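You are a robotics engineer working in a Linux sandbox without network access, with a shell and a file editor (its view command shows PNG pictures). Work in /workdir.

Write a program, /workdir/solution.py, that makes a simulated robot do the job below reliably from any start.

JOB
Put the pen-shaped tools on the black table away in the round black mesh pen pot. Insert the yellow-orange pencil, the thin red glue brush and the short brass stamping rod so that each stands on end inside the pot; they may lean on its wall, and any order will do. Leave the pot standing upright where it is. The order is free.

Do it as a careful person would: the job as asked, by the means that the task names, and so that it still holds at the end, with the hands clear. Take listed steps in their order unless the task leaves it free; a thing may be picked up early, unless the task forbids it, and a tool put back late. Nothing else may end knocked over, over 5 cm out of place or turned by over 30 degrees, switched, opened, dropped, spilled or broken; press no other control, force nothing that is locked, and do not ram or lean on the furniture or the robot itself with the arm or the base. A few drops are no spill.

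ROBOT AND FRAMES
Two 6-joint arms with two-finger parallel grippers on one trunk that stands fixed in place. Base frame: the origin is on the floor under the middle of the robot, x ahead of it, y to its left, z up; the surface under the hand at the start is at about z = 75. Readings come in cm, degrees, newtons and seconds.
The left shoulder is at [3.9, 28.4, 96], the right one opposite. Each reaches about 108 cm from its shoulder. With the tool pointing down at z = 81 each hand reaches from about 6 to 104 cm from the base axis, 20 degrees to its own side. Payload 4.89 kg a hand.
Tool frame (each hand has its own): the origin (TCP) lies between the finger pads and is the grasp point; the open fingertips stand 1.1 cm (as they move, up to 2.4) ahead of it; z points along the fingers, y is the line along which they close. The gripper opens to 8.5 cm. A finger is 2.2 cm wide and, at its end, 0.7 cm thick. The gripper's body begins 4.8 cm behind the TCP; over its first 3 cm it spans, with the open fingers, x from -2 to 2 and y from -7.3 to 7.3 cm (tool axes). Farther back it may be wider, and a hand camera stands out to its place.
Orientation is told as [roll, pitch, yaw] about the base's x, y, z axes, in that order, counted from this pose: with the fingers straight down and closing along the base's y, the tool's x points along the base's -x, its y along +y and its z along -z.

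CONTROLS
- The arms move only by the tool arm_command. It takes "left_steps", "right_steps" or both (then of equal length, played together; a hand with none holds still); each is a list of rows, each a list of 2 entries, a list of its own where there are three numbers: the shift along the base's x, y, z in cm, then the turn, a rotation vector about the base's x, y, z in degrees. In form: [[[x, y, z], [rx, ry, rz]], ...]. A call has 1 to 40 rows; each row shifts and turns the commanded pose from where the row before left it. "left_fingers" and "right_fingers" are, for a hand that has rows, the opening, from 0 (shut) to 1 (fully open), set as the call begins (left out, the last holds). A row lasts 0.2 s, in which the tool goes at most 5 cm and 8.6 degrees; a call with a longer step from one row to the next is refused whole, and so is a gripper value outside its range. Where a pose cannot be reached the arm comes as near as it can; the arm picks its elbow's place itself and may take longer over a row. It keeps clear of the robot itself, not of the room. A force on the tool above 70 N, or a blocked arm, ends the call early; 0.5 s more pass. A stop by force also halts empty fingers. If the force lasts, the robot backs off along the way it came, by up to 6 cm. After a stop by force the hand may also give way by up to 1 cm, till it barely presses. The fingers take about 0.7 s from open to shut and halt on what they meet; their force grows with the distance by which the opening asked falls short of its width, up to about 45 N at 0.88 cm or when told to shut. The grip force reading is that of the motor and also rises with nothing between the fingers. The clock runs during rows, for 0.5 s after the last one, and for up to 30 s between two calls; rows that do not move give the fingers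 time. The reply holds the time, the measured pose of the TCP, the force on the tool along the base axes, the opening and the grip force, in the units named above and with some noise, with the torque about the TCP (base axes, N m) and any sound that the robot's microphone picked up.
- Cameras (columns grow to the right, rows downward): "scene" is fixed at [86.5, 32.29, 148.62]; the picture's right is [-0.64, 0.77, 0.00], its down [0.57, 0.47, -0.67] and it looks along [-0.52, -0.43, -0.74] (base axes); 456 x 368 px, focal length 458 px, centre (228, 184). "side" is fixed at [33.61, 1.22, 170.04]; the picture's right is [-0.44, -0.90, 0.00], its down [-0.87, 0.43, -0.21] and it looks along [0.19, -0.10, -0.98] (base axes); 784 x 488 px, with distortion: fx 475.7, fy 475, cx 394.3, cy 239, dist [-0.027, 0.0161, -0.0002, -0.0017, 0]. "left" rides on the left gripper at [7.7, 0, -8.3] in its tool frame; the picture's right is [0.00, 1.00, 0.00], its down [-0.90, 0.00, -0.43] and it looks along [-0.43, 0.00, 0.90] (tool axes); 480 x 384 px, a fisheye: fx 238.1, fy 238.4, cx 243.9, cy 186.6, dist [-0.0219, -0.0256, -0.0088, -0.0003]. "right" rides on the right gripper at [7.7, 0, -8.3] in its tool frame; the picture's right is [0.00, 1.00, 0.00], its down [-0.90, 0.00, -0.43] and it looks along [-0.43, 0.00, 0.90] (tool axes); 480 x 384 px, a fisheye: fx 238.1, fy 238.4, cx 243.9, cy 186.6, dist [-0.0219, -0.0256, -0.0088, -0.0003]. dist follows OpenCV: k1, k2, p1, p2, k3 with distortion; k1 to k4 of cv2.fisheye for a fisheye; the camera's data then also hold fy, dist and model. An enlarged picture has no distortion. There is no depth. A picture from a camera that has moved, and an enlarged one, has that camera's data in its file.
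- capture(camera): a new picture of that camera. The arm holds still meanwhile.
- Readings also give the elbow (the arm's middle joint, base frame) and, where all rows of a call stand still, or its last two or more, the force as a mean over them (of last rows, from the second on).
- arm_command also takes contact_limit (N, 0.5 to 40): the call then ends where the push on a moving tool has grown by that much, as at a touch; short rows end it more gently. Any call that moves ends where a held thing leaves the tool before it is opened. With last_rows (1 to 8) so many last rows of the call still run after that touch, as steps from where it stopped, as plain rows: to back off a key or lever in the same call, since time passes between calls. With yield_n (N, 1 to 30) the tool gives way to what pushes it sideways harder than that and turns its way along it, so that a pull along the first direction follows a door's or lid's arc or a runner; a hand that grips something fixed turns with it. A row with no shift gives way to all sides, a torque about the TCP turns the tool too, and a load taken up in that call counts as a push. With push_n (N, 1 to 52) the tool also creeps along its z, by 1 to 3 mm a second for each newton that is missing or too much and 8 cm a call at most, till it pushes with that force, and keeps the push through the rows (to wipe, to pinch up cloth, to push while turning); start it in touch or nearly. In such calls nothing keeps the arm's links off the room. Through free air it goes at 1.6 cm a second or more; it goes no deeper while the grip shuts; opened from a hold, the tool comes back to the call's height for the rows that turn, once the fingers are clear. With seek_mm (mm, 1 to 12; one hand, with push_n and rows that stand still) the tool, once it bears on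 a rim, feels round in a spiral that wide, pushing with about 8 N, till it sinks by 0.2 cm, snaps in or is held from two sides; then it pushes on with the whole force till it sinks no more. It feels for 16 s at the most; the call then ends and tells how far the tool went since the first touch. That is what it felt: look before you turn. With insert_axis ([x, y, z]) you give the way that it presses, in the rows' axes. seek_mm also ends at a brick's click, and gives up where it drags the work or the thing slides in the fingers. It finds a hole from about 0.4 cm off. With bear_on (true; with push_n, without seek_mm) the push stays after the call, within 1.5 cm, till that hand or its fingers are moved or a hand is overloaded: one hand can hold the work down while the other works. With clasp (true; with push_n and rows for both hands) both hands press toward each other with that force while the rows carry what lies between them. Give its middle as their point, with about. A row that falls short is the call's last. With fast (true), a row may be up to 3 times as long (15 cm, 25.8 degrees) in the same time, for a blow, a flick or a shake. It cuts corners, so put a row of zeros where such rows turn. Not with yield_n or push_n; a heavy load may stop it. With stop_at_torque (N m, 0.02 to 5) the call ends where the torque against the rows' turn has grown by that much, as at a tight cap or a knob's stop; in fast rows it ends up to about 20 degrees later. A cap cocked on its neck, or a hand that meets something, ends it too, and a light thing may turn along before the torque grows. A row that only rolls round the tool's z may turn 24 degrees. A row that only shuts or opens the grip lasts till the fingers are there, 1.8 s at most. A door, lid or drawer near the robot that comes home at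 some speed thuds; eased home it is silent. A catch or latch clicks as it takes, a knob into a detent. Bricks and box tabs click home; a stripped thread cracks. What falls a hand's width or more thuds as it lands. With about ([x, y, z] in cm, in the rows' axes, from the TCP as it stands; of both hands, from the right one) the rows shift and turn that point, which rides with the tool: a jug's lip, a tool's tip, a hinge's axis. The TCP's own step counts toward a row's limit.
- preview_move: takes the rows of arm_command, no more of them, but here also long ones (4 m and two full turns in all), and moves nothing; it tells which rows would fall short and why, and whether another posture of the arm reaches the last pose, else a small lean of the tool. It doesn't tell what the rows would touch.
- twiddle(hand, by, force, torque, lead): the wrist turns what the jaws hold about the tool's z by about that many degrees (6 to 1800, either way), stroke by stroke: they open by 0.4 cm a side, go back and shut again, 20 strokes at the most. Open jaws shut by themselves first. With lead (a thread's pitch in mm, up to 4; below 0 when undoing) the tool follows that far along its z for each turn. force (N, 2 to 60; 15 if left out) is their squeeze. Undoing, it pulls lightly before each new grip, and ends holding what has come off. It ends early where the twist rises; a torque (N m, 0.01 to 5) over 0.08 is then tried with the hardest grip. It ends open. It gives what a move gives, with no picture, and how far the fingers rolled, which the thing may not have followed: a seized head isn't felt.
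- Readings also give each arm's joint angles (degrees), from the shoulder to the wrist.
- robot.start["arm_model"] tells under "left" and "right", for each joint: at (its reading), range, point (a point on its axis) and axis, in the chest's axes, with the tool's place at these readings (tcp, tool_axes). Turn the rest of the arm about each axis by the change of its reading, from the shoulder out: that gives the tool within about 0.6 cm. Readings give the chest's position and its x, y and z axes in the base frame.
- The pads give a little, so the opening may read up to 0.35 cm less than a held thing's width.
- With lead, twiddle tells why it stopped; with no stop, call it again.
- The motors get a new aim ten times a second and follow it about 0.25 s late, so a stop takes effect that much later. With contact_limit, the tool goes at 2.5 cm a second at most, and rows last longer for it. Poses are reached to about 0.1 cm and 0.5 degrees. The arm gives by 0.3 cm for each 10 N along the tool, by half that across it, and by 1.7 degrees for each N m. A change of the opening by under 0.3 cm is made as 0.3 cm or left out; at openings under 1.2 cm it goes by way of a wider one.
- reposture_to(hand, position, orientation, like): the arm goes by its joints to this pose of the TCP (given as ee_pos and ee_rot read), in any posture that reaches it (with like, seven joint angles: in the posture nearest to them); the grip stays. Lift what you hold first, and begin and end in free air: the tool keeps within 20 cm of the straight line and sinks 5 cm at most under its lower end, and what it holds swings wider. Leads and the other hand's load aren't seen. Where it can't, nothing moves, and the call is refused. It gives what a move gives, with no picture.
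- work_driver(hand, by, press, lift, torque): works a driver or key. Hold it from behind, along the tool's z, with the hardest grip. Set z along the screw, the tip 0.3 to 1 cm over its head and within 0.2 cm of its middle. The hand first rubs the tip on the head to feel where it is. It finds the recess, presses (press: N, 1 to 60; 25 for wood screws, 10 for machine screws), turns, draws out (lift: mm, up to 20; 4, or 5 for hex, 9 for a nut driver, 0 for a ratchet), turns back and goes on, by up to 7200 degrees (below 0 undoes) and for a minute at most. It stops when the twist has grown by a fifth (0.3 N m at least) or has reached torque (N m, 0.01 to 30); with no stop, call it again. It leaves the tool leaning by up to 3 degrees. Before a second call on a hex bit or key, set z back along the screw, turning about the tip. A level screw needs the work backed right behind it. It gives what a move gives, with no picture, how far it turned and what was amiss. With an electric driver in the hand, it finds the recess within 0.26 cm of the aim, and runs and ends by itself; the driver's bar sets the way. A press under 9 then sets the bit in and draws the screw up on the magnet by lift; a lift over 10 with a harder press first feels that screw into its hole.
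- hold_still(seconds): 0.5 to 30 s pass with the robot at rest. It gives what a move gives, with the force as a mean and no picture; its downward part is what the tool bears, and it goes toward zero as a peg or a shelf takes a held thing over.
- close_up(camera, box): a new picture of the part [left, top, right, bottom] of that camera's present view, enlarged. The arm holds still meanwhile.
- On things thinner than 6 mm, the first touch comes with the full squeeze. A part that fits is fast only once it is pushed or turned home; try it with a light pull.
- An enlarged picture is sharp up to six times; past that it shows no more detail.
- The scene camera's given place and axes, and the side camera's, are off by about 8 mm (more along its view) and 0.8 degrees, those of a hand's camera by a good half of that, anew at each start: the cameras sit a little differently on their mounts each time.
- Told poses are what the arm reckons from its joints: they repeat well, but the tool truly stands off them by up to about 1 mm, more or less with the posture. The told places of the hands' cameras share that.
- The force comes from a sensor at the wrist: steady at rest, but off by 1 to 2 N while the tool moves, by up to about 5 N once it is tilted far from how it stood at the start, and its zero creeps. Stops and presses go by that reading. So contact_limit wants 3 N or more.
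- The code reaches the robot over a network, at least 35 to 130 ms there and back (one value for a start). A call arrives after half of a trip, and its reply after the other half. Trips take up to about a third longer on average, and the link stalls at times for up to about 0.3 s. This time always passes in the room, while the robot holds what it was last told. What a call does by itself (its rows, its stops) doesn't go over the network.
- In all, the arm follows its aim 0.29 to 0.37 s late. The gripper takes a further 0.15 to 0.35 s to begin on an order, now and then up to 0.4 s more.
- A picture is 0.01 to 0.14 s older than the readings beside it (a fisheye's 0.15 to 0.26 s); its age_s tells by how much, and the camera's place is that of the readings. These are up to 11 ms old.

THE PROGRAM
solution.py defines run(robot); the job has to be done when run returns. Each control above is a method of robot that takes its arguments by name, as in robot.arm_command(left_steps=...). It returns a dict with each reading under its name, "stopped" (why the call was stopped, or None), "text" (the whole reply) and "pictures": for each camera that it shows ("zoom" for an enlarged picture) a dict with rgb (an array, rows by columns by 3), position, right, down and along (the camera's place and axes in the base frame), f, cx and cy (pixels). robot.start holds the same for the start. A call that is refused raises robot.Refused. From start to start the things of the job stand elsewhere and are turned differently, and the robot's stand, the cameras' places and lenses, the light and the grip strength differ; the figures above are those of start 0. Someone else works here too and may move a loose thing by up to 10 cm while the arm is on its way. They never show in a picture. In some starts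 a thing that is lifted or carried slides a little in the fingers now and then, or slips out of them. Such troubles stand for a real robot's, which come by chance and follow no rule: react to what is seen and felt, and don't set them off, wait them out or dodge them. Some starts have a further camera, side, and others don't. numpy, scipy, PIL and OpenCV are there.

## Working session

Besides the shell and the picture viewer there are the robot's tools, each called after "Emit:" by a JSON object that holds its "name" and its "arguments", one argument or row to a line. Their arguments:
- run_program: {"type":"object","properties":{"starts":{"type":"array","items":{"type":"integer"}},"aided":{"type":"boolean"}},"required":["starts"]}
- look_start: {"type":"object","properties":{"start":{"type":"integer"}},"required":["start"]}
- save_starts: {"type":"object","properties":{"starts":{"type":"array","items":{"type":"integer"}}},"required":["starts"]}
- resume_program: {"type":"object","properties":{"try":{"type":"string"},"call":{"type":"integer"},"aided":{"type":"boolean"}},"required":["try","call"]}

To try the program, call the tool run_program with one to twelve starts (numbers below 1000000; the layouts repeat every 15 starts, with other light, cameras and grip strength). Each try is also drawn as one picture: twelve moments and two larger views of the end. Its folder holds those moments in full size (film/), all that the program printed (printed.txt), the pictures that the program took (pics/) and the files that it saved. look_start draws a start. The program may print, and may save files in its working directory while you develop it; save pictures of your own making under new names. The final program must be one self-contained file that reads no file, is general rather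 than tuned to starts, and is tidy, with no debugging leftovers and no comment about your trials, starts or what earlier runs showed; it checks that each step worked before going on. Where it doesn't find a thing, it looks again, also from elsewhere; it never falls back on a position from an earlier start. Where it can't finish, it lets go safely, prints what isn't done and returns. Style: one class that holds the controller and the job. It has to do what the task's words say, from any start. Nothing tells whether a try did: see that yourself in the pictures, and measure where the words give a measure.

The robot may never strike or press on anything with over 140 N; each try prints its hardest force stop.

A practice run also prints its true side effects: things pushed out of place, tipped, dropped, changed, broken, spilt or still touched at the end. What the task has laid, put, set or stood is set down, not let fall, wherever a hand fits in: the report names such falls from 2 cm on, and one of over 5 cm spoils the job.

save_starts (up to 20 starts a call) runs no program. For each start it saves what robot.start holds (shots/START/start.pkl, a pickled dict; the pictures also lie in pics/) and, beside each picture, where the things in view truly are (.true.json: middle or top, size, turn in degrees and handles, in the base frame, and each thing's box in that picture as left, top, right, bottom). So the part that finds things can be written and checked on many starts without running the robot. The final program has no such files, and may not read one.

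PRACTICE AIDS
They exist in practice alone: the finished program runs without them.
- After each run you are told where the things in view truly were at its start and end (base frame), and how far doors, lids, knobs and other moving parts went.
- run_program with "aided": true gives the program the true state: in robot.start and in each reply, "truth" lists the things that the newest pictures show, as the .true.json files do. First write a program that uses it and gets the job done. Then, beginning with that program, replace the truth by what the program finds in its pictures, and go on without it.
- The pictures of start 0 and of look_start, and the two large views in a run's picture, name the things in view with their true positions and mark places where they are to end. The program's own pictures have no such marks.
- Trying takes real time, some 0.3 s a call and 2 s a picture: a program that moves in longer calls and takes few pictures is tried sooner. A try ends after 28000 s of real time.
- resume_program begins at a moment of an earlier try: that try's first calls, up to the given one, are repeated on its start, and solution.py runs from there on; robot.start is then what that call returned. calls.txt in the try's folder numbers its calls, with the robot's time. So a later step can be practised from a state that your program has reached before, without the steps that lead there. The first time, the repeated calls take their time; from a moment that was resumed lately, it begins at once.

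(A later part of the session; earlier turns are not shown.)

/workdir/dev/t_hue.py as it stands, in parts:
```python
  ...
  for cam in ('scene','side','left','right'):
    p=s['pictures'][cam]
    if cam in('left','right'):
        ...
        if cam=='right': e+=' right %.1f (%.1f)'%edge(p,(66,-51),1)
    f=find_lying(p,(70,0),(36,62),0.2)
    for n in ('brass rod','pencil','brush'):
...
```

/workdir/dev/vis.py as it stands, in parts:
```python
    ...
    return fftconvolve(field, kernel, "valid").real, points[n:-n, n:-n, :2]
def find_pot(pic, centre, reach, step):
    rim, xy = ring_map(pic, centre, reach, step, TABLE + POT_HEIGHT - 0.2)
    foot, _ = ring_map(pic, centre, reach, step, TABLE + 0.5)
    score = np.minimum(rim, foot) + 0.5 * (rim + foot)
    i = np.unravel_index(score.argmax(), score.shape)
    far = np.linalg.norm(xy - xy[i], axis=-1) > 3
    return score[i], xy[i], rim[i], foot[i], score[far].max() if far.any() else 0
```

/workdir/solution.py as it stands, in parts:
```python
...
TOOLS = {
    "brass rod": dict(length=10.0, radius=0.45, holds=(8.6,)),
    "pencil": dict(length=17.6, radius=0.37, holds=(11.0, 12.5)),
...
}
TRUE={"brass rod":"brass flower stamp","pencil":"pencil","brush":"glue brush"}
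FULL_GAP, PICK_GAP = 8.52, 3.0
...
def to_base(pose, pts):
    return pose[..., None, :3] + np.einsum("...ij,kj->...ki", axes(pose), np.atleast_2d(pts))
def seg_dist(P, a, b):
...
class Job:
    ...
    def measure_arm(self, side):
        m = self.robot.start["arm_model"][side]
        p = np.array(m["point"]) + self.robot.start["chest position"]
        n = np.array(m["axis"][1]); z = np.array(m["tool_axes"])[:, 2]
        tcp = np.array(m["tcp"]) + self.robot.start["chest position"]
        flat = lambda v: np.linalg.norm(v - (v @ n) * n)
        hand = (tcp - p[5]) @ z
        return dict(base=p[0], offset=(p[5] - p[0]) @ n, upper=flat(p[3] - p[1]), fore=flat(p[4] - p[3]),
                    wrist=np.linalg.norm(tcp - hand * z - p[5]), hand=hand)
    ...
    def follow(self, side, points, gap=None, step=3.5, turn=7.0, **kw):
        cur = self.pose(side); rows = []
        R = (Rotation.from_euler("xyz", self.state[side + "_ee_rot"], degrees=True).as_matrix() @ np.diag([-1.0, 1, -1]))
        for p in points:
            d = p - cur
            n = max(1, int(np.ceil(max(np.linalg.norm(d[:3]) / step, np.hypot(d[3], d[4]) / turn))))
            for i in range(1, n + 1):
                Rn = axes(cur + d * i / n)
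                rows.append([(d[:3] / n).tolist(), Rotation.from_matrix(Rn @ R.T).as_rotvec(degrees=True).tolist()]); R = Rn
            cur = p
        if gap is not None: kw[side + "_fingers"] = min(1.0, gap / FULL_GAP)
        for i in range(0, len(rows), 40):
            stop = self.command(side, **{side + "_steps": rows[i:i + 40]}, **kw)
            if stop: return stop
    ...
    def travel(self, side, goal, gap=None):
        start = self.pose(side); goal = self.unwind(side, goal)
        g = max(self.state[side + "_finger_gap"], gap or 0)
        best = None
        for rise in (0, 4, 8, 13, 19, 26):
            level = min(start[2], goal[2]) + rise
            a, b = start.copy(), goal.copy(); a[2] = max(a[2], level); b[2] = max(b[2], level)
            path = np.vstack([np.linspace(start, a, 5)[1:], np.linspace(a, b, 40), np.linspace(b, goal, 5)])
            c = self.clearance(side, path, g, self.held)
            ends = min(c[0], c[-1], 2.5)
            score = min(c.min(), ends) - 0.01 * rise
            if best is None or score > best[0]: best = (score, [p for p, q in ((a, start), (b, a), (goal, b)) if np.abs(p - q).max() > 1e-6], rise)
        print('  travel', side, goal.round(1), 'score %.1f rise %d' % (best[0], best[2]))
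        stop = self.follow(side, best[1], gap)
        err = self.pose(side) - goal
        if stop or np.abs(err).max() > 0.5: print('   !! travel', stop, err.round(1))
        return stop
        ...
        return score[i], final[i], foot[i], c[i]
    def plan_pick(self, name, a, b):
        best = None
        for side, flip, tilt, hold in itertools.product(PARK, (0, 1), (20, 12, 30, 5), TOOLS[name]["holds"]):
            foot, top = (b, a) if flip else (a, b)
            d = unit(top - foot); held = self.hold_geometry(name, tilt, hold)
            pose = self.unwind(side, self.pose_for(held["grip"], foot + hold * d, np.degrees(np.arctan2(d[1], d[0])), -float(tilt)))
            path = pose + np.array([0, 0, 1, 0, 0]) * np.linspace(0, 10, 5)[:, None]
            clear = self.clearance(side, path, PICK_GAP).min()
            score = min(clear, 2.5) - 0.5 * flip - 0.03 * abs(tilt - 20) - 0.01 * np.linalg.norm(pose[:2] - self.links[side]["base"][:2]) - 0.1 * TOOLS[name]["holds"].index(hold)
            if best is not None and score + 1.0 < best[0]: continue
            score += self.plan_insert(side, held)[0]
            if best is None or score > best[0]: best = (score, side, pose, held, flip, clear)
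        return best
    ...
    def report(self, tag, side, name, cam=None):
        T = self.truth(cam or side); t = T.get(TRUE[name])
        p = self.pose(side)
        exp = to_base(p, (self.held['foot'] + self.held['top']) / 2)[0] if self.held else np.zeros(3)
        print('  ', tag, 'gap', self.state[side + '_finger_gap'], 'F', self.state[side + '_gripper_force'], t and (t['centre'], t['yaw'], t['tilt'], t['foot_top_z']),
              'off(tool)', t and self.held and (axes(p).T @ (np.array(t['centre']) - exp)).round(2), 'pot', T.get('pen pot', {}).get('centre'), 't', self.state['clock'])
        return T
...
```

```bash
cd /workdir && cat > dev/core.py <<'E'
"""Stand the pencil, the glue brush and the brass stamping rod in the mesh pen pot.

Each tool is pinched near one end, carried low, raised upright beside the pot,
lowered until its foot meets the pot's floor, let go and looked for in the pot.

Units are cm, degrees and newtons, in the base frame unless noted. A hand's pose is
[x, y, z, yaw, pitch]: yaw is the way it faces, pitch how far its fingers are raised
from straight down. A rod is the pair of a tool's end points.
"""
from itertools import product

import cv2
import numpy as np
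from scipy.signal import fftconvolve
from scipy.spatial.transform import Rotation

TABLE = 75.0
WORK_CENTRE, WORK_REACH = (68.0, 0.0), (32.0, 58.0)
WALL_GAP = 11.5                 # from the table's right edge to the wall
FREE_DEPTH = 42.0               # other things lie farther than this from the front edge
POT_OUTER, POT_RING, POT_INNER, POT_HEIGHT = 4.0, 3.85, 3.55, 9.8
POT_FLOOR, RIM = TABLE + 0.4, TABLE + POT_HEIGHT
ROD = 0.45                      # radius of the tools

YELLOW, RED, TEAL, PALE = range(4)
# parts: where each colour ends, counted from the end that is best put down;
# holds: distances from the foot at which the tool may be pinched, the best first.
# The short rod goes in first, while the pot's mouth is free for the fingers.
TOOLS = {
    "brass rod": dict(length=10.0, body=YELLOW, parts=((10.0, YELLOW),), holds=(8.6, 9.0)),
    "pencil": dict(length=17.6, body=YELLOW, parts=((1.3, TEAL), (17.6, YELLOW)),
                   holds=(11.0, 12.5, 14.0, 15.5)),
    "brush": dict(length=17.0, body=RED, parts=((13.0, RED), (15.0, PALE), (17.0, YELLOW)),
                  holds=(10.8, 12.0, 14.0)),
}
LONG_FIRST = ("pencil", "brush", "brass rod")   # a piece of the pencil looks like the brass rod
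SURE, LIKELY = 0.72, 0.55       # scores of a sighting

FULL_GAP, PICK_GAPS, RELEASE_GAP = 8.52, (3.0, 2.0), 1.8
FINGER_TIP, FINGER_HALF = 2.38, 1.1             # tool frame, fingers nearly shut
CAMERA = np.array([7.7, 0.0, -8.3])             # tool frame
SIGHT = np.array([-0.18, 0.0, 0.98])            # a line of sight that is free of the fingers
TILTS = (22.0, 30.0, 36.0, 14.0)                # of the fingers against the rod's normal
LEAN = 14.0                     # of a rod as it goes into the pot
CARRY = 4.8                     # height above the table at which a rod is carried
HOVER = POT_HEIGHT + 1.8

UP = np.array([0.0, 0.0, 1.0])
RISE = np.array([0.0, 0.0, 1.0, 0.0, 0.0])
PARK = {"left": np.array([42.0, 42.0, 104.0, 0.0, 0.0]),
        "right": np.array([38.0, -29.0, 104.0, 0.0, 0.0])}
STATIONS = ((60.0, 22.0), (60.0, -26.0), (80.0, -30.0), (80.0, 0.0), (78.0, 32.0), (52.0, 0.0), (56.0, 46.0))
STILL = [[0.0, 0.0, 0.0], [0.0, 0.0, 0.0]]


# ---------------------------------------------------------------- geometry

def norm(v):
    return np.linalg.norm(v, axis=-1)


def unit(v):
    return v / (norm(v)[..., None] + 1e-12)


def ramp(value, low, high):
    return np.clip((value - low) / (high - low), 0.0, 1.0)


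def grid(*ranges):
    return np.stack(np.meshgrid(*ranges, indexing="ij"), -1)


def heading(yaw):
    a = np.radians(yaw)
    return np.stack([np.cos(a), np.sin(a), np.zeros_like(a)], -1)


def bearing(v):
    return np.degrees(np.arctan2(v[..., 1], v[..., 0]))


def wrap(angle):
    return (angle + 180.0) % 360.0 - 180.0


def axes(pose):
    """The tool's x, y and z axes, as columns."""
    ahead, pitch = heading(pose[..., 3]), np.radians(pose[..., 4])[..., None]
    return np.stack([-np.cos(pitch) * ahead - np.sin(pitch) * UP, np.cross(UP, ahead),
                     np.sin(pitch) * ahead - np.cos(pitch) * UP], -1)


def to_base(pose, points):
    return pose[..., None, :3] + np.einsum("...ij,kj->...ki", axes(pose), points)


def pose_for(tool_point, place, yaw, pitch):
    """The pose that brings a point of the tool frame to a place."""
    pose = np.stack(np.broadcast_arrays(0.0, 0.0, 0.0, yaw, pitch), -1)
    pose[..., :3] = place - axes(pose) @ tool_point
    return pose


def at_least(pose, z):
    return pose + RISE * max(z - pose[2], 0.0)


def along(points, step, turn=7.0):
    """Poses on straight lines through the points, a row of motion apart; the first is left out."""
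    legs = [np.linspace(a, b, 1 + int(np.ceil(max(norm((b - a)[:3]) / step, norm((b - a)[3:]) / turn))))[1:]
            for a, b in zip(points, points[1:])]
    return np.vstack(legs)


def rod_distance(points, rod):
    run = rod[1] - rod[0]
    share = np.clip((points - rod[0]) @ run / (run @ run), 0.0, 1.0)
    return norm(points - rod[0] - share[..., None] * run)


def hand_balls(gap):
    """Balls [x, y, z, radius] in the tool frame that cover fingers, gripper and camera."""
    g = gap / 2
    half = [(0.55, g + 0.35, 1.85, 0.6), (-0.55, g + 0.35, 1.85, 0.6), (0.55, g + 0.35, 0.8, 0.65),
            (-0.55, g + 0.35, 0.8, 0.65), (0, g + 0.4, -0.4, 1.15), (0, g + 1.0, -1.8, 1.45),
            (0, g + 2.2, -3.0, 1.3), (0, g / 2 + 4.2, -5.0, 1.1), (0, g / 3 + 5.3, -7.0, 1.1),
            (0, 1.8, -4.8, 2.1), (0, 2.5, -8.0, 2.8)]
    middle = [(0, 0, -11, 4.2), (0, 0, -15, 4.5), (0, 0, -19.5, 4.5), (8.4, 0, -9.8, 3.2), (5.5, 0, -12.5, 2.2)]
    return np.array([(x, s * y, z, r) for x, y, z, r in half for s in (1, -1)] + middle)


def pinched(name, tilt, hold):
    """The pinched point and the rod in the tool frame, with the fingertips down at the table."""
    t = np.radians(tilt)
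    footward, upward = np.array([np.cos(t), 0, np.sin(t)]), np.array([np.sin(t), 0, -np.cos(t)])
    point = np.array([-FINGER_HALF, 0, FINGER_TIP]) + ROD * (upward + footward / np.tan(2 * t))
    return point, point + np.outer([hold, hold - TOOLS[name]["length"]], footward)


# ---------------------------------------------------------------- pictures

def project(picture, points):
    """The pixels of points, and whether they are in view."""
    d = points - picture["position"]
    x, y, z = d @ picture["right"], d @ picture["down"], d @ picture["along"]
    if picture.get("model") == "fisheye":
        r = np.hypot(x, y) + 1e-9
        angle = np.arctan2(r, z)
        k = angle * np.polyval([*picture["dist"][::-1], 1.0], angle ** 2) / r
        u, v, seen = x * k, y * k, angle < 1.02
    else:
        k1, k2, p1, p2, k3 = picture.get("dist", np.zeros(5))
        u, v = x / np.maximum(z, 1.0), y / np.maximum(z, 1.0)
        r2 = u * u + v * v
        k = 1 + r2 * (k1 + r2 * (k2 + r2 * k3))
        u, v = (u * k + 2 * p1 * u * v + p2 * (r2 + 2 * u * u), v * k + 2 * p2 * u * v + p1 * (r2 + 2 * v * v))
        seen = (z > 1.0) & (r2 < 2.0)
    pixels = np.stack([picture["cx"] + picture["f"] * u, picture["cy"] + picture.get("fy", picture["f"]) * v], -1)
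    return pixels, seen & ((pixels >= 0) & (pixels < np.array(picture["rgb"].shape[1::-1]))).all(-1)


def sample(picture, image, points):
    """The values of an image, of the picture's size, at a two-dimensional array of points."""
    pixels, seen = project(picture, points)
    parts = np.array_split(pixels.astype(np.float32), 1 + len(pixels) // 30000)
    return np.concatenate([cv2.remap(image, p, None, cv2.INTER_LINEAR, borderMode=cv2.BORDER_REPLICATE)
                           for p in parts]), seen


def top_view(picture, centre, reach, step, z):
    """The picture as it falls on a level plane: the points, their colours, which are in view."""
    low, high = np.subtract(centre, reach), np.add(centre, reach)
    points = grid(np.arange(low[0], high[0], step), np.arange(low[1], high[1], step), [z])[:, :, 0]
    pixels_per_step = step * picture["f"] / norm(points.mean((0, 1)) - picture["position"])
    smooth = cv2.GaussianBlur(picture["rgb"].astype(np.float32), (0, 0), 0.4 * max(pixels_per_step, 1.0))
    return (points, *sample(picture, smooth, points))


def camera_shift(picture, tcp, frame, gap):
    """Where a hand camera sits off its told place (tool frame), from the open fingers' bright sides."""
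    width, back, front = 0.66, -2.65, 0.75
    edges = [(y, z, s, 0) for y, s in ((0, 1), (width, -1)) for z in np.linspace(back + 0.2, front - 0.3, 7)]
    edges += [(y, z, 0, s) for z, s in ((back, 1), (front, -1)) for y in np.linspace(0.15, width - 0.15, 3)]
    outline = np.array([(FINGER_HALF, s * (gap / 2 + y), z) for y, z, _, _ in edges for s in (1, -1)])
    inward = np.array([(0, s * dy, 1.5 * dz) for _, _, dy, dz in edges for s in (1, -1)])
    grey = np.log(cv2.GaussianBlur(picture["rgb"].astype(np.float32).mean(2), (0, 0), 0.7) + 10)
    shift = np.zeros(3)
    for reach, count, depth in ((2.2, 25, 0.2), (0.36, 13, 0.1), (0.08, 9, 0.06)):
        shifts = shift + grid(*[np.linspace(-reach, reach, count)] * 3).reshape(-1, 1, 3)
        inner, outer = (sample(picture, grey, tcp + (outline + s * depth * inward - shifts) @ frame.T)[0]
                        for s in (1, -1))
        score = np.tanh((inner - outer) / 0.5).mean(1)
        shift = shifts[score.argmax(), 0]
    return shift, score.max()


def table_edge(pictures, centre, reach, axis):
    """Where the black table begins along a base axis; None if no edge shows."""
    steps = 0.0
    for picture in pictures:
        points, rgb, seen = top_view(picture, centre, reach, 0.25, TABLE)
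        bright = np.moveaxis(np.log(np.maximum(2 * rgb[..., 0] - rgb[..., 2], 0) + 10), axis, 0)
        seen = np.moveaxis(seen, axis, 0)
        steps = steps + (np.tanh((bright[:-4] - bright[4:]) / 0.3) * (seen[:-4] & seen[4:])).mean(1)
    steps = np.convolve(steps, np.ones(4) / 4, "same")
    return points[0, 0, axis] + 0.25 * (steps.argmax() + 2) if steps.max() > 0.4 else None


def colours(rgb, width):
    """How much each pixel looks like a yellow, red, teal or pale thing narrower than the width."""
    disc = cv2.getStructuringElement(cv2.MORPH_ELLIPSE, (int(width) | 1,) * 2)
    ground = cv2.morphologyEx(cv2.GaussianBlur(rgb, (0, 0), width / 20), cv2.MORPH_OPEN, disc)
    r, g, b = np.moveaxis(cv2.GaussianBlur(rgb, (0, 0), width / 25) - ground, -1, 0)
    warm = ramp(r - b, 12, 36) * ramp((r - b) / np.maximum(r, 1), 0.15, 0.3)
    yellow = ramp((g - b) / np.maximum(r - b, 1), 0.22, 0.42)
    teal = ramp(g - r, 2, 14) * ramp(g, 10, 30)
    pale = ramp(np.minimum(g, b), 20, 50) * (1 - warm)
    return np.dstack([warm * yellow, warm * (1 - yellow), teal, pale]).astype(np.float32)


def covered(picture, rods):
    """The pixels that these rods take up."""
    mask = np.zeros(picture["rgb"].shape[:2], np.float32)
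    for rod in rods:
        points = np.linspace(*rod, 40)
        for point, pixel, seen in zip(points, *project(picture, points)):
            if seen:
                radius = 0.8 * picture["f"] / norm(point - picture["position"])
                cv2.circle(mask, tuple(int(round(p)) for p in pixel), int(np.ceil(radius)), 1.0, -1)
    return mask


def pattern(name, places):
    """Weights of the colours at places along a tool: its own colours count for it, its body's elsewhere against."""
    tool = TOOLS[name]
    weights = np.zeros((len(places), 4))
    on = (places >= 0) & (places < tool["length"])
    weights[:, tool["body"]] = np.where(on, -0.5, -2.0)
    ends, kinds = zip(*tool["parts"])
    weights[on, np.take(kinds, np.searchsorted(ends, places[on], "right"))] = 1.0
    return weights / on.sum()


def fit_profile(name, places, profile, seen):
    """The best fit of a tool to the colours along a line: its score and the places of its ends."""
    tool, margin = TOOLS[name], 1.5
    weights = pattern(name, np.arange(-margin, tool["length"] + margin, places[1] - places[0]))
    fits = []
    for way in (1, -1):
        fit = sum(np.correlate((profile[:, c] * seen)[::way], weights[:, c], "valid") for c in range(4))
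        fit += 0.6 * np.correlate(1.0 - seen[::way], np.minimum(weights[:, tool["body"]], 0), "valid")
        first = places[::way][np.flatnonzero(fit > fit.max() - 0.004)].mean() + way * margin
        fits.append((fit.max(), first, first + way * tool["length"]))
    return max(fits)


def streaks(mask, xy, step):
    """The middles and directions of the straight streaks in a mask."""
    lines = cv2.HoughLinesP(mask.astype(np.uint8), 1, np.pi / 180, int(3 / step),
                            minLineLength=4 / step, maxLineGap=0.8 / step)
    dots, found = xy[mask], []
    for v0, u0, v1, u1 in [] if lines is None else lines[:, 0]:
        a, b = xy[u0, v0], xy[u1, v1]
        middle, way = (a + b) / 2, unit(b - a)
        for growth in (0, 2, 5, 8):
            off = dots - middle
            near = dots[(np.abs(off @ [-way[1], way[0]]) < 0.8) & (np.abs(off @ way) < min(norm(b - a) / 2 + growth, 10))]
            if len(near) >= 5:
                middle, way = near.mean(0), np.linalg.eigh(np.cov(near.T))[1][:, 1]
        if not any(norm(middle - m) < 1.5 and abs(way @ w) > 0.999 for m, w in found):
            found.append((middle, way))
    return found


def find_lying(picture, centre, reach, step, known):
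    """For each tool, the sightings (score, rod) of it lying on the table, but for the known rods."""
    points, rgb, seen = top_view(picture, centre, reach, step, TABLE + ROD)
    free = 1.0 - sample(picture, covered(picture, known), points)[0]
    maps = colours(rgb, 2.2 / step) * (seen * free)[..., None]
    places, sightings = np.arange(-22.0, 22.0, 0.1), {name: [] for name in TOOLS}
    for colour in (YELLOW, RED):
        for middle, way in streaks(maps[..., colour] > 0.5, points[..., :2], step):
            band = middle + places[:, None, None] * way + np.outer([-0.12, 0, 0.12], [-way[1], way[0]])
            cells = ((band - points[0, 0, :2]) / step)[..., ::-1].astype(np.float32)
            profile = cv2.remap(maps, cells, None, cv2.INTER_LINEAR).max(1)
            in_view = cv2.remap(seen.astype(np.float32), cells, None, cv2.INTER_LINEAR).min(1)
            for name in (n for n in TOOLS if TOOLS[n]["body"] == colour):
                score, *ends = fit_profile(name, places, profile, in_view)
                sightings[name].append((score, np.c_[middle + np.outer(ends, way), [TABLE + ROD] * 2]))
    return sightings


def find_leaning(pictures, maps, name, pot):
    """The best fit (score, rod) of a tool that stands in the pot or leans on it from outside."""
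    length = TOOLS[name]["length"]
    places = np.arange(0.4, length, 0.9)
    weights = np.stack([pattern(name, places), pattern(name, length - places)])

    def best(stands):
        """Of stands [foot x, foot y, x and y of where the rod rests on the pot]."""
        run = stands[:, 2:] - stands[:, :2]
        rise = np.sqrt(np.clip(length ** 2 - norm(run) ** 2, 1.0, (POT_HEIGHT - 0.5) ** 2))
        foot, way = np.c_[stands[:, :2], np.full(len(run), POT_FLOOR)], unit(np.c_[run, rise])
        points = foot[:, None] + places[:, None] * way[:, None]
        views = [sample(picture, image, points) for picture, image in zip(pictures, maps)]
        shown = np.mean([values * seen[..., None] for values, seen in views], 0)
        score = np.einsum("npc,wpc->nw", shown, weights).max(1)
        top = score > score.max() - 0.01
        i = np.flatnonzero(top)[norm(stands[top] - stands[top].mean(0)).argmin()]
        return score[i], np.array([foot[i], foot[i] + length * way[i]]), stands[i]

    disc = grid(*[np.arange(-3.3, 3.4, 0.6)] * 2).reshape(-1, 2)
    disc = disc[norm(disc) < POT_INNER]
    inside = np.hstack([np.repeat(disc, len(disc), 0), np.tile(disc, (len(disc), 1))])
    far, way, off = grid(np.arange(4.6, length + 1.5, 0.8), np.arange(0, 360, 4.0), np.arange(-64, 65, 16.0)).reshape(-1, 3).T
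    outside = np.c_[far[:, None] * heading(way)[:, :2], (POT_OUTER + ROD) * heading(way + off)[:, :2]]
    stand = best(np.vstack([inside, outside]) + np.tile(pot, 2))[2]
    score, rod, _ = best(stand + grid(*[np.linspace(-0.6, 0.6, 7)] * 4).reshape(-1, 4))
    return score, rod


def ring_map(picture, centre, reach, step, z):
    """How well a ring of the pot's size fits at each place on a level plane, and those places."""
    n = int((POT_RING + 1.0) / step)
    points, rgb, seen = top_view(picture, centre, np.add(reach, n * step), step, z)
    gx, gy = np.gradient(cv2.GaussianBlur(np.log(rgb.mean(2) + 12), (0, 0), 0.7), step)
    slope = gx + 1j * gy
    edges = slope ** 2 / (np.abs(slope) ** 2 + 0.25) * cv2.erode(seen.astype(np.uint8), np.ones((5, 5)))
    spokes = grid(*[np.arange(-n, n + 1) * step] * 2) @ [1, 1j]
    ring = np.exp(-0.5 * ((np.abs(spokes) - POT_RING) / 0.22) ** 2)
    kernel = ring * np.exp(-2j * np.angle(spokes)) / ring.sum()
    return fftconvolve(edges, kernel, "valid").real, points[n:-n, n:-n, :2]


def find_pot(pictures, centre, reach, step, rim_only=False):
    """The score and the place of the upright pot, from its rim and its foot ring."""
    score = 0.0
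    for picture in pictures:
        rim, places = ring_map(picture, centre, reach, step, RIM - 0.2)
        foot = rim if rim_only else ring_map(picture, centre, reach, step, TABLE + 0.5)[0]
        score = score + (np.minimum(rim, foot) + (rim + foot) / 2) / len(pictures)
    return score.max(), places.reshape(-1, 2)[score.argmax()]


# ---------------------------------------------------------------- the job

class PenPotJob:
    """One arm works at a time; the other waits at its parking pose."""

    def __init__(self, robot):
        self.robot, self.state = robot, robot.start
        self.links = {side: self.measure_arm(side) for side in PARK}
        self.shift = {side: np.zeros(3) for side in PARK}   # of the hand cameras
        self.side = "left"                                  # the working arm
        self.front, self.right = 52.0, -45.0                # table edges, cautious until measured
        self.pot = None
        self.loose, self.potted = {}, {}                    # rods by name
        self.held = None                                    # the rod in the hand, tool frame
        self.taken_at = None                                # the pose at which it was pinched

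    # ---- the arms

    def measure_arm(self, side):
        model, chest = self.robot.start["arm_model"][side], self.robot.start["chest position"]
        point, tcp = np.add(model["point"], chest), np.add(model["tcp"], chest)
        normal, tool_z = np.array(model["axis"][1]), np.array(model["tool_axes"])[:, 2]
        hand = (tcp - point[5]) @ tool_z
        return dict(base=point[0], offset=(point[5] - point[0]) @ normal, hand=hand,
                    upper=norm(np.cross(point[3] - point[1], normal)),
                    fore=norm(np.cross(point[4] - point[3], normal)),
                    wrist=norm(tcp - hand * tool_z - point[5]))

    def azimuth(self, side, pose):
        """The way the arm's first joint faces."""
        link = self.links[side]
        to_wrist = pose[..., :3] - link["hand"] * axes(pose)[..., 2] - link["base"]
        return bearing(to_wrist) - np.degrees(np.arcsin(np.clip(link["offset"] / norm(to_wrist[..., :2]), -1, 1)))

    def unwind(self, side, pose):
        """The same pose with the yaw that leaves the wrist least twisted."""
        pose, azimuth = np.array(pose, float), self.azimuth(side, pose)
        pose[..., 3] = azimuth + wrap(pose[..., 3] - azimuth)
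        return pose

    def body(self, side, pose, balls):
        """Centres and radii of the hand's balls and of balls that cover the arm, and the reach to spare."""
        link, frame, azimuth = self.links[side], axes(pose), self.azimuth(side, pose)
        outward, across = heading(azimuth), heading(azimuth + 90)
        wrist_axis = unit(np.cross(frame[..., 2], across))
        third = pose[..., :3] - link["hand"] * frame[..., 2]
        second = third - link["wrist"] * wrist_axis
        first = second - link["offset"] * across
        stretch = first - link["base"]
        span = norm(stretch)
        bend = (link["upper"] ** 2 + span ** 2 - link["fore"] ** 2) / (2 * link["upper"] * span)
        lift = (np.arctan2(stretch[..., 2], (stretch * outward).sum(-1)) + np.arccos(np.clip(bend, -1, 1)))[..., None]
        elbow = link["base"] + link["upper"] * (np.cos(lift) * outward + np.sin(lift) * UP)
        twist = bearing(-np.einsum("...i,...ij->...j", wrist_axis, frame))
        spare = np.min([link["upper"] + link["fore"] - 0.7 - span, span - 20, (168 - np.abs(twist)) / 3], 0)
        arm = [(third, 5.0), (third - 2 * frame[..., 2], 4.8), ((third + second) / 2, 4.8), (second, 5.5),
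               ((first + second) / 2, 4.8), (first - 1.5 * np.sign(link["offset"]) * across, 5.0),
               (elbow, 7.0), (elbow + link["offset"] * across, 7.0)]
        arm += [(first + share * (elbow - first), 4.8) for share in (0.0, 0.2, 0.4, 0.6, 0.8)]
        centres, radii = zip(*arm)
        return np.concatenate([to_base(pose, balls[:, :3]), np.stack(centres, -2)], -2), np.r_[balls[:, 3], radii], spare

    def clearance(self, side, poses, gap, held=None, entering=False, target=None):
        """How far each pose keeps the arm from its limits and from all but the target tool."""
        balls = hand_balls(gap)
        if held is not None:
            balls = np.vstack([balls, np.c_[np.linspace(*held, 14), np.full(14, ROD)]])
        centres, radii, spare = self.body(side, poses, balls)
        big = radii > 2.15
        idle = "right" if side == "left" else "left"
        idle_centres, idle_radii, _ = self.body(idle, PARK[idle], hand_balls(FULL_GAP)[12:])
        apart = (norm(centres[..., big, None, :] - idle_centres) - idle_radii).min(-1) - 3.0
        above = centres[..., big, 2] - TABLE - 3.5
        free = [centres[..., 1] - (self.right - WALL_GAP) - 1.5]
        if self.pot is not None:
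            outward = norm(centres[..., :2] - self.pot) - POT_OUTER
            outward = np.maximum(outward, POT_INNER - POT_OUTER - outward) if entering else outward
            over = centres[..., 2] - RIM
            free.append(np.hypot(np.maximum(outward, 0), np.maximum(over, 0)) + np.minimum(np.maximum(outward, over), 0))
        free += [rod_distance(centres, rod) - ROD
                 for name, rod in {**self.loose, **self.potted}.items() if name != target]
        return np.min([spare, (np.minimum(apart, above) - radii[big]).min(-1), (np.min(free, 0) - radii).min(-1)], 0)

    # ---- moving

    def pose(self):
        _, pitch, yaw = self.state[self.side + "_ee_rot"]
        return self.unwind(self.side, np.array([*self.state[self.side + "_ee_pos"], yaw, -pitch]))

    def frame(self, side):
        return Rotation.from_euler("xyz", self.state[side + "_ee_rot"], degrees=True).as_matrix() * [-1, 1, -1]

    def gap(self):
        return self.state[self.side + "_finger_gap"]

    def holding(self):
        return 0.25 < self.gap() < 1.4

    def send(self, rows, gap=None, **options):
        """Play rows with the working arm; False if they were stopped."""
        if gap is not None:
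            options[self.side + "_fingers"] = gap / FULL_GAP
        for i in range(0, len(rows), 40):
            self.state = self.robot.arm_command(**{self.side + "_steps": rows[i:i + 40]}, **options)
            if self.state["stopped"]:
                return False
        return True

    def follow(self, points, step=3.5, **options):
        """Go through these poses on straight lines; False if stopped on the way."""
        start = self.pose()
        poses = along([start, *points], step)
        frames = [self.frame(self.side), *axes(poses)]
        shifts = np.diff(np.vstack([start, poses])[:, :3], axis=0)
        turns = [Rotation.from_matrix(b @ a.T).as_rotvec(degrees=True) for a, b in zip(frames, frames[1:])]
        return self.send([[s.tolist(), t.tolist()] for s, t in zip(shifts, turns)] + [STILL], **options)

    def arrived(self, goal):
        off = self.pose() - goal
        return norm(off[:3]) < 0.6 and norm(wrap(off[3:])) < 3.0

    def open_ways(self, goal):
        """Ways to a goal: straight or raised, directly or drawn in toward the shoulder."""
        start = self.pose()
        for rise, drawn_in in product((0, 4, 8, 13, 19, 26), (0, 12)):
            level = min(start[2], goal[2]) + rise
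            first, last = at_least(start, level), at_least(goal, level)
            middle = (first + last) / 2
            middle[:2] += drawn_in * unit(self.links[self.side]["base"][:2] - middle[:2])
            yield [start, first, middle, last, goal]

    def travel(self, goal, gap=None):
        """Take the clearest short way to a goal; False if it was not reached."""
        goal = self.unwind(self.side, goal)
        if self.arrived(goal) and (gap is None or abs(gap - self.gap()) < 0.3):
            return True

        def merit(way):
            poses = along(way, 2.0)
            clear = self.clearance(self.side, poses, max(self.gap(), gap or 0.0), self.held)
            room = np.minimum(clear, 3.0)
            return room.min() + 0.05 * (room - 3.0).sum() - 0.01 * len(poses)

        return self.follow(max(self.open_ways(goal), key=merit)[1:], gap=gap) and self.arrived(goal)

    def use(self, side):
        if side != self.side:
            self.travel(PARK[self.side])
            self.side = side

    # ---- looking

    def look(self, camera=None):
        camera = camera or self.side
        picture = self.robot.capture(camera=camera)["pictures"][camera]
        return self.corrected(picture, camera) if camera in PARK else picture

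    def corrected(self, picture, side):
        return dict(picture, position=picture["position"] + self.frame(side) @ self.shift[side])

    def view_poses(self, place, distance, sideways=(0.0,), sides=tuple(PARK)):
        """The arm and the poses from which its camera sees a place as steeply as it can."""
        best = None
        for side, pitch, turn in product(sides, range(-10, 51, 10), (0, -25, 25)):
            yaw = bearing(place - self.links[side]["base"]) + turn
            poses = pose_for(CAMERA + distance * SIGHT, place + np.outer(sideways, heading(yaw + 90)),
                             np.full(len(sideways), yaw), pitch)
            clear = self.clearance(side, poses, FULL_GAP).min()
            merit = min(clear, 2.0) - 0.02 * pitch - 0.004 * abs(turn) + 0.5 * (side == self.side)
            if best is None or merit > best[0]:
                best = merit, side, poses
        return best[1:]

    def view(self, place, distance, gap=PICK_GAPS[0], **options):
        side, poses = self.view_poses(place, distance, **options)
        self.use(side)
        pictures = []
        for pose in poses:
            self.travel(pose, gap)
            pictures.append(self.look())
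        return pictures

    def spot(self, picture, centre=WORK_CENTRE, reach=WORK_REACH, step=0.2, least=SURE):
        """Note the tools that a picture shows lying on the table; gives their names."""
        sightings, found = find_lying(picture, centre, reach, step, self.potted.values()), []
        for name in (n for n in LONG_FIRST if n not in self.potted):
            others = [rod for n, rod in self.loose.items() if LONG_FIRST.index(n) < LONG_FIRST.index(name)]
            for score, rod in sorted(sightings[name], key=lambda s: -s[0]):
                taken = any(np.median(rod_distance(np.linspace(*rod, 9), other)) < 0.6 for other in others)
                if score >= least and not taken and self.on_table(rod.mean(0)):
                    self.loose[name] = rod
                    found.append(name)
                    break
        return found

    def on_table(self, point):
        return point[0] > self.front - 1.5 and point[1] > self.right - 1.5

    def survey(self):
        """Park the arms, set their cameras right, and find the table's edges and the tools."""
        for self.side in PARK:
            self.travel(PARK[self.side], FULL_GAP)
        pictures = [self.look(camera) for camera in self.robot.start["pictures"] if camera not in PARK]
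        for side, station in zip(PARK, STATIONS):
            picture, = self.view(np.array([*station, TABLE]), 42.0, FULL_GAP, sides=(side,))
            fingers = dict(picture, rgb=np.minimum(picture["rgb"], self.robot.start["pictures"][side]["rgb"]))
            shift, score = camera_shift(fingers, self.pose()[:3], self.frame(side), self.gap())
            if score > 0.4:
                self.shift[side] = shift
            pictures.append(self.corrected(picture, side))
        self.front = table_edge(pictures, (47.0, 0.0), (11.0, 40.0), 0) or self.front
        self.right = table_edge(pictures, (68.0, -51.0), (14.0, 11.0), 1) or self.right
        for picture in pictures[-2:]:
            self.spot(picture)
        return pictures

    def locate_pot(self, pictures):
        """Find the pot in these pictures, or else from the stations, and confirm it from close by."""
        guesses = sorted((find_pot([p], WORK_CENTRE, WORK_REACH, 0.2) for p in pictures), key=lambda g: -g[0])
        places = [place for score, place in guesses if score > 0.3] + [np.array(s) for s in STATIONS]
        for self.pot in places:
            if self.inspect_pot():
                return True
        self.pot = None
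        return False

    def inspect_pot(self):
        """Look at the pot from two sides: where it is, and which tools stand in it or lean on it."""
        for _ in range(3):
            pictures = self.view(np.array([*self.pot, TABLE + POT_HEIGHT / 2]), 30.0, sideways=(-5.0, 5.0))
            score, place = find_pot(pictures, self.pot, 14.0, 0.1)
            if score < 0.45:
                return False
            moved, self.pot = norm(place - self.pot), place
            if moved < 4.0:
                break
        maps = [colours(p["rgb"].astype(np.float32), 2.6 * p["f"] / 22.0) for p in pictures]
        self.potted = {}
        for name in LONG_FIRST:
            score, rod = find_leaning(pictures, maps, name, self.pot)
            inside = norm(rod[0, :2] - self.pot) < POT_OUTER
            if score >= (LIKELY if inside else SURE):
                self.loose.pop(name, None)
                (self.potted if inside else self.loose)[name] = rod
                maps = [m * (1 - covered(p, [rod]))[..., None] for p, m in zip(pictures, maps)]
        return True

    def search(self, name, near):
        """Look for a tool near a place, at the pot, all over the table and through the fixed cameras."""
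        def found():
            return name in self.loose or name in self.potted

        for place in [near, None, *sorted(STATIONS, key=lambda s: norm(s - near))]:
            if place is None:
                self.inspect_pot()
            else:
                self.spot(*self.view(np.array([*place, TABLE]), 38.0))
            if found():
                return
        self.travel(PARK[self.side])
        for camera in self.robot.start["pictures"]:
            if not found():
                self.spot(self.look(camera), least=LIKELY)

    # ---- planning

    def plan_insert(self, side, held, blocked=()):
        """The merit and the pose of the clearest way to stand the held rod on the pot's floor."""
        facing = bearing(self.pot - self.links[side]["base"][:2])
        turn, ahead, aside = grid(np.arange(-75, 76, 15.0), [-1.5, -0.7, 0.1], [-1.8, -0.9, 0.0, 0.9, 1.8]).reshape(-1, 3).T
        yaw = facing + turn
        foot = np.r_[self.pot, POT_FLOOR] + ahead[:, None] * heading(yaw) + aside[:, None] * heading(yaw + 90)
        footward = held[0] - held[1]
        poses = pose_for(held[0], foot, yaw, 90 - LEAN - np.degrees(np.arctan2(footward[2], footward[0])))
        way_in = poses[:, None] + np.outer(np.linspace(0, HOVER, 10), RISE)
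        clear = self.clearance(side, way_in, RELEASE_GAP, held, entering=True).min(-1)
        merit = np.minimum(clear, 1.2) - 0.002 * np.abs(turn) - 0.08 * np.abs(aside) - 0.08 * np.abs(ahead + 0.7)
        for place in blocked:
            merit -= 2.0 * ramp(norm(foot[:, :2] - place[:2]), 2.0, 0.0)
        return merit.max(), poses[merit.argmax()]

    def plan_pick(self, name):
        """The arm, pose, finger gap and held rod with which a tool is best pinched and put away."""
        tool, options = TOOLS[name], []
        ways = (1,) if self.loose[name][1, 2] > TABLE + 2.0 else (1, -1)
        for side, way, tilt, hold, gap in product(PARK, ways, TILTS, tool["holds"], PICK_GAPS):
            foot, top = self.loose[name][::way]
            run = unit(top - foot)
            point, held = pinched(name, tilt, hold)
            pose = self.unwind(side, pose_for(point, foot + hold * run, bearing(run), np.degrees(np.arcsin(run[2])) - tilt))
            clear = self.clearance(side, pose + np.outer([0, 3, 6, 9], RISE), gap, target=name).min()
            merit = min(clear, 1.5) - 0.1 * (TILTS.index(tilt) + tool["holds"].index(hold) + 3 * PICK_GAPS.index(gap))
            merit -= 0.3 * (way < 0 and len(tool["parts"]) > 1) + 0.005 * norm(pose[:2] - self.links[side]["base"][:2])
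            merit -= 0.002 * abs(pose[3] - bearing(self.pot - self.links[side]["base"][:2]))
            merit -= 0.5 * ramp(pose[0], self.front + 2.0, self.front)
            merit += 0.3 * (side == self.side and self.over(pose))
            options.append((merit, side, pose, gap, held, (side, tilt, hold)))
        best, inserts = None, {}
        for merit, side, pose, gap, held, key in sorted(options, key=lambda o: -o[0]):
            if best is not None and merit + 1.0 <= best[0]:
                break
            if key not in inserts:
                inserts[key] = min(self.plan_insert(side, held)[0], 1.0)
            if best is None or merit + inserts[key] > best[0]:
                best = merit + inserts[key], side, pose, gap, held
        return best[1:]

    def over(self, pose):
        off = self.pose() - pose
        return norm(off[:2]) < 1.2 and norm(wrap(off[3:])) < 5.0 and off[2] < 10.0

    def fall_risk(self, poses):
        """How likely the held rod, slipping out at each pose, ends off the table or among other things."""
        middle = to_base(poses, self.held).mean(-2)
        spread = 5.0 + 0.6 * (middle[:, 2] - TABLE)
        to_edge = np.minimum(middle[:, 0] - self.front, middle[:, 1] - self.right)
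        dangers = ((1.0, to_edge), (0.2, self.front + FREE_DEPTH - middle[:, 0]),
                   (0.2, norm(middle[:, :2] - self.pot) - POT_OUTER))
        return sum(weight * np.exp(-(np.maximum(room, 0) / spread) ** 2) for weight, room in dangers)

    def plan_carry(self, goal):
        """A low way, off the table's edges, to beside the pot, and from there upright to the goal."""
        start = self.pose()
        lifted = at_least(start + 1.8 * RISE, TABLE + FINGER_TIP + CARRY)
        inward = unit(np.array(WORK_CENTRE) * [1, 0] + [0, 0.7 * start[1]] - start[:2])
        ways = list(self.open_ways(goal))
        for shift, way, far, low in product((0, 7), range(0, 360, 30), (10, 15), (False, True)):
            beside = np.r_[self.pot + far * heading(way)[:2], goal[2:]]
            points = [start, start + 1.8 * RISE, lifted + np.r_[shift * inward, 0, 0, 0]]
            ways.append(points + [np.r_[beside[:2], lifted[2], goal[3], start[4]]] * low + [beside, goal])

        def merit(way):
            poses = along(way, 2.5)
            room = np.minimum(self.clearance(self.side, poses, 1.0, self.held), 2.0)
            sunk = np.maximum(TABLE + CARRY - to_base(poses, self.held)[3:, :, 2].min(-1), 0)
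            return (3 * min(room.min(), 1.0) + 0.3 * (room - 2.0).sum() - 0.1 * sunk.sum()
                    - 0.2 * self.fall_risk(poses).sum() - 0.01 * len(poses))

        return max(ways, key=merit)[1:]

    # ---- the steps

    def approach(self, name):
        """Bring the open fingers just over a tool, looking at it anew at each stop; gives the plan."""
        low = False
        for _ in range(8):
            side, pose, gap, held = self.plan_pick(name)
            if side != self.side or not self.over(pose):
                self.use(side)
                low, reached = False, self.travel(pose + 9.0 * RISE, gap)
            elif low:
                return pose, held
            else:
                low, reached = True, self.follow([pose + 2.2 * RISE], step=0.5, gap=gap, contact_limit=6)
            rod = self.loose[name]
            if not reached:
                return None
            if rod[1, 2] < TABLE + 2.0 and name not in self.spot(self.look(), rod.mean(0)[:2], 22.0, 0.1, LIKELY + 0.07):
                del self.loose[name]
                return None
        return None

    def pinch(self, name, pose, held):
        """Feel for the table, shut the fingers and check that they hold a rod."""
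        if self.follow([pose + 0.6 * RISE], step=0.5, contact_limit=6):
            self.follow([pose - 0.4 * RISE], step=0.15, contact_limit=4)
        lower = pose[2] - self.pose()[2]
        if lower > -0.45:
            self.send([STILL] * 2, gap=0.0)
            if self.holding():
                self.held, self.taken_at = held + lower * axes(pose)[2], self.pose()
                del self.loose[name]
                return True
        self.send([STILL] * 2, gap=PICK_GAPS[0])
        self.follow([self.pose() + 10.0 * RISE])
        return False

    def check_pot(self):
        """With a rod over the pot, correct the pot's place from its rim; False if it is not there."""
        score, place = find_pot([self.look()], self.pot, 2.5, 0.1, rim_only=True)
        if score < 0.4:
            return False
        if norm(place - self.pot) > 0.5:
            self.potted = {name: rod + np.r_[place - self.pot, 0.0] for name, rod in self.potted.items()}
            self.pot = place
        return True

    def insert(self):
        """Carry the held rod to the pot and lower it to the floor; False if it does not stand there."""
        final = self.unwind(self.side, self.plan_insert(self.side, self.held)[1])
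        short = final + HOVER * RISE - np.r_[2.5 * heading(final[3]), 0, 0]
        if not (self.follow(self.plan_carry(short), step=2.5) and self.holding() and self.check_pot()):
            return False
        blocked = []
        for _ in range(4):
            final = self.unwind(self.side, self.plan_insert(self.side, self.held, blocked)[1])
            if not (self.travel(final + HOVER * RISE) and self.holding()):
                return False
            if self.follow([final + 1.5 * RISE], step=0.5, contact_limit=4):
                self.follow([final - 0.8 * RISE], step=0.12, contact_limit=3.5)
            if not self.holding() or self.pose()[2] < final[2] + 1.8:
                return self.holding()
            blocked.append(to_base(final, self.held)[0])
            self.follow([final + HOVER * RISE], step=1.5)
        return False

    def release(self):
        """Open the fingers a little and draw them back off the rod."""
        self.send([STILL] * 3, gap=RELEASE_GAP)
        self.held = None
        back = self.pose()
        back[:3] -= 6.0 * axes(back)[:, 2]
        self.follow([back, back + 5.0 * RISE], step=1.2)

    def put_back(self):
        """Lay the held rod down where it was taken."""
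        self.travel(self.taken_at + CARRY * RISE)
        self.follow([self.taken_at], step=0.3, contact_limit=4)
        self.release()

    def put_away(self, name, near):
        """One try at a tool that was last seen near a place; gives the place to look next."""
        if name not in self.loose:
            self.search(name, near)
        if name not in self.loose:
            return None
        near = self.loose[name].mean(0)[:2]
        plan = self.approach(name)
        if plan is None or not self.pinch(name, *plan):
            return near
        if self.insert():
            self.potted[name] = to_base(self.pose(), self.held)
            self.release()
        elif self.holding():
            self.put_back()
        else:
            near, self.held = to_base(self.pose(), self.held).mean(0)[:2], None
            self.follow([at_least(self.pose(), RIM + 4.0)], step=2.0, gap=RELEASE_GAP)
            return near
        if not self.inspect_pot():
            self.travel(PARK[self.side])
            self.locate_pot([self.look("scene")])
        return near if self.pot is None else self.pot

    def work(self):
        if not self.locate_pot(self.survey()):
            return
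        near = {name: np.array(WORK_CENTRE) for name in TOOLS}
        for name in list(TOOLS) * 2:
            for _ in range(8):
                if name in self.potted or self.pot is None:
                    break
                place = self.put_away(name, near[name])
                if place is None:
                    break
                near[name] = place

    def run(self):
        try:
            self.work()
        except self.robot.Refused as refusal:
            print("A command was refused:", refusal)
            if self.held is not None and self.holding():
                self.put_back()
        self.travel(PARK[self.side])
        if self.pot is None:
            print("The upright pen pot was not found.")
        missing = [name for name in TOOLS if name not in self.potted]
        print("Not done, not seen standing in the pot: " + ", ".join(missing) if missing
              else "All three tools stand in the pot.")


def run(robot):
    PenPotJob(robot).run()
E
cat > dev/harness.py <<'E'


# ==== development harness
import pickle as _pk, time as _tm, functools as _ft
_TRUE={"brass rod":"brass flower stamp","pencil":"pencil","brush":"glue brush"}
_LOG=[]; _T={}; _NOW={}
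def _f(v):
    if isinstance(v,np.ndarray): return str(np.round(v,1).tolist()).replace(' ','') if v.size<=6 else 'arr'
    if isinstance(v,(float,np.floating)): return '%.2f'%v
    if isinstance(v,(list,tuple)): return '('+','.join(_f(x) for x in v[:6])+')'
    if isinstance(v,dict): return 'pic' if 'rgb' in v else '{'+','.join(k+':'+_f(x) for k,x in v.items())+'}'
    return str(v)
def _true_rod(n):
    t=_NOW.get(_TRUE[n])
    return t and '%s yaw%s tilt%s z%s'%(t['centre'],t['yaw'],t['tilt'],t['foot_top_z'])
_oi=PenPotJob.__init__
def _init(self,robot):
    _oi(self,robot); global _JOB; _JOB=self
PenPotJob.__init__=_init
def _look(self,camera=None):
    camera=camera or self.side
    r=self.robot.capture(camera=camera); p=r['pictures'][camera]
    p=self.corrected(p,camera) if camera in PARK else p
    _NOW.clear(); _NOW.update({t['name']:t for t in r.get('truth',[]) if 'centre' in t}); _T.update(_NOW)
    import sys
    fr=sys._getframe(1); st=[]
    while fr: st.append(fr.f_code.co_name); fr=fr.f_back
    _LOG.append(dict(pic=p,truth=dict(_NOW),stack=st,pose=self.pose(),side=self.side,camera=camera,held=self.held,pot=self.pot,potted=dict(self.potted),loose=dict(self.loose),clock=self.state['clock'],gap=self.gap(),front=self.front,right=self.right))
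    return p
PenPotJob.look=_look
def _wrap(name,extra=None,args=True):
    f=getattr(PenPotJob,name)
    @_ft.wraps(f)
    def g(self,*a,**k):
        t=_tm.process_time(); r=f(self,*a,**k)
        x=extra(self,r,*a,**k) if extra else ''
        if x is not None: print('%6.1f %s%s -> %s %s [%.1fs #%d]'%(self.state['clock'],name,_f(a) if args else '',_f(r) if args else '',x,_tm.process_time()-t,len(_LOG)-1))
        return r
    setattr(PenPotJob,name,g)
def _err(self,n,rod):
    t=_NOW.get(_TRUE[n]); return _f(rod.mean(0)-t['centre']) if t else _f(rod.mean(0))+'?'
def _poterr(self): return 'pot '+(_f(self.pot-_NOW['pen pot']['centre'][:2]) if 'pen pot' in _NOW and self.pot is not None else _f(self.pot)+'?')
def _held(self):
    if self.held is None: return ''
    p=self.pose(); e=to_base(p,self.held); o=' gap %.2f'%self.gap()
    for n in TOOLS:
        t=_NOW.get(_TRUE[n])
        if t and abs(t['size'][0]-norm(e[0]-e[1]))<0.1: o+=' off(tool) %s z %s vs %s'%(_f(axes(p).T@(t['centre']-e.mean(0))),t['foot_top_z'],_f(e[:,2]))
    return o
_wrap('send',lambda s,r,rows,**k: None if r else 'STOP rows %d %s | %s gap %.2f at %s'%(len(rows),k,s.state['stopped'][:75],s.gap(),_f(s.pose())),False)
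_wrap('travel',lambda s,r,goal,*a,**k: None if r else '!! at %s'%_f(s.pose()))
_wrap('spot',lambda s,r,*a,**k:' '.join(n+_err(s,n,s.loose[n]) for n in r),False)
_wrap('survey',lambda s,r:'front %.1f right %.1f shift %s'%(s.front,s.right,_f(s.shift)),False)
_wrap('inspect_pot',lambda s,r:_poterr(s)+' potted '+' '.join(n+_err(s,n,v)+'lean%d'%np.degrees(np.arccos(unit(v[1]-v[0])[2])) for n,v in s.potted.items()))
_wrap('check_pot',lambda s,r:_poterr(s)+_held(s))
_wrap('plan_pick',lambda s,r,n:'%s %s %s gap %.0f hold %.1f clear %.1f ins %.1f'%(n,r[0],_f(r[1]),r[2],norm(r[3][0]-[0,0,2]),s.clearance(r[0],r[1],r[2],target=n),s.plan_insert(r[0],r[3])[0]),False)
_wrap('plan_carry',lambda s,r,g:'%s clear %.1f rows %d'%(_f(r),s.clearance(s.side,along([s.pose(),*r],2.5),1.0,s.held).min(),len(along([s.pose(),*r],2.5))),False)
_wrap('pinch',lambda s,r,n,p,h:'%s %s gap %.2f F %.0f dz %.2f'%(n,r,s.gap(),s.state[s.side+'_gripper_force'],s.pose()[2]-p[2]),False)
_wrap('insert',lambda s,r:'gap %.2f foot %s'%(s.gap(),_f(to_base(s.pose(),s.held)[0]-np.r_[s.pot,POT_FLOOR])))
for _n in ('search','put_back','put_away','locate_pot'): _wrap(_n)
def _spy(name,fmt):
    f=globals()[name]
    def g(*a,**k):
        r=f(*a,**k); print('       ',name,fmt(r,*a,**k)); return r
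    globals()[name]=g
_spy('find_pot',lambda r,*a,**k:'%.2f %s'%(r[0],_f(r[1]-_NOW['pen pot']['centre'][:2]) if 'pen pot' in _NOW else _f(r[1])+'?'))
_spy('find_leaning',lambda r,p,m,n,pot:'%s %.2f %s true %s'%(n,r[0],_f(r[1]),_true_rod(n)))
_spy('camera_shift',lambda r,*a:_f(r))
_spy('find_lying',lambda r,*a:' '.join('%s:%s'%(n,_f(sorted([s[0] for s in v],reverse=True)[:2])) for n,v in r.items()))
def run(robot):
    try: PenPotJob(robot).run()
    finally: _pk.dump(_LOG,open('log.pkl','wb'))
    print('\n'*0+'clock',_JOB.state['clock'],'pictures',len(_LOG))
E
cat > dev/build.sh <<'E'
#!/bin/bash
cd /workdir
if [ "$1" = final ]; then cp dev/core.py solution.py; else cat dev/core.py dev/harness.py > solution.py; fi
python3 -m py_compile solution.py && rm -rf __pycache__ && wc -l solution.py
E
chmod +x dev/build.sh; dev/build.sh
```

```text
892 solution.py
```

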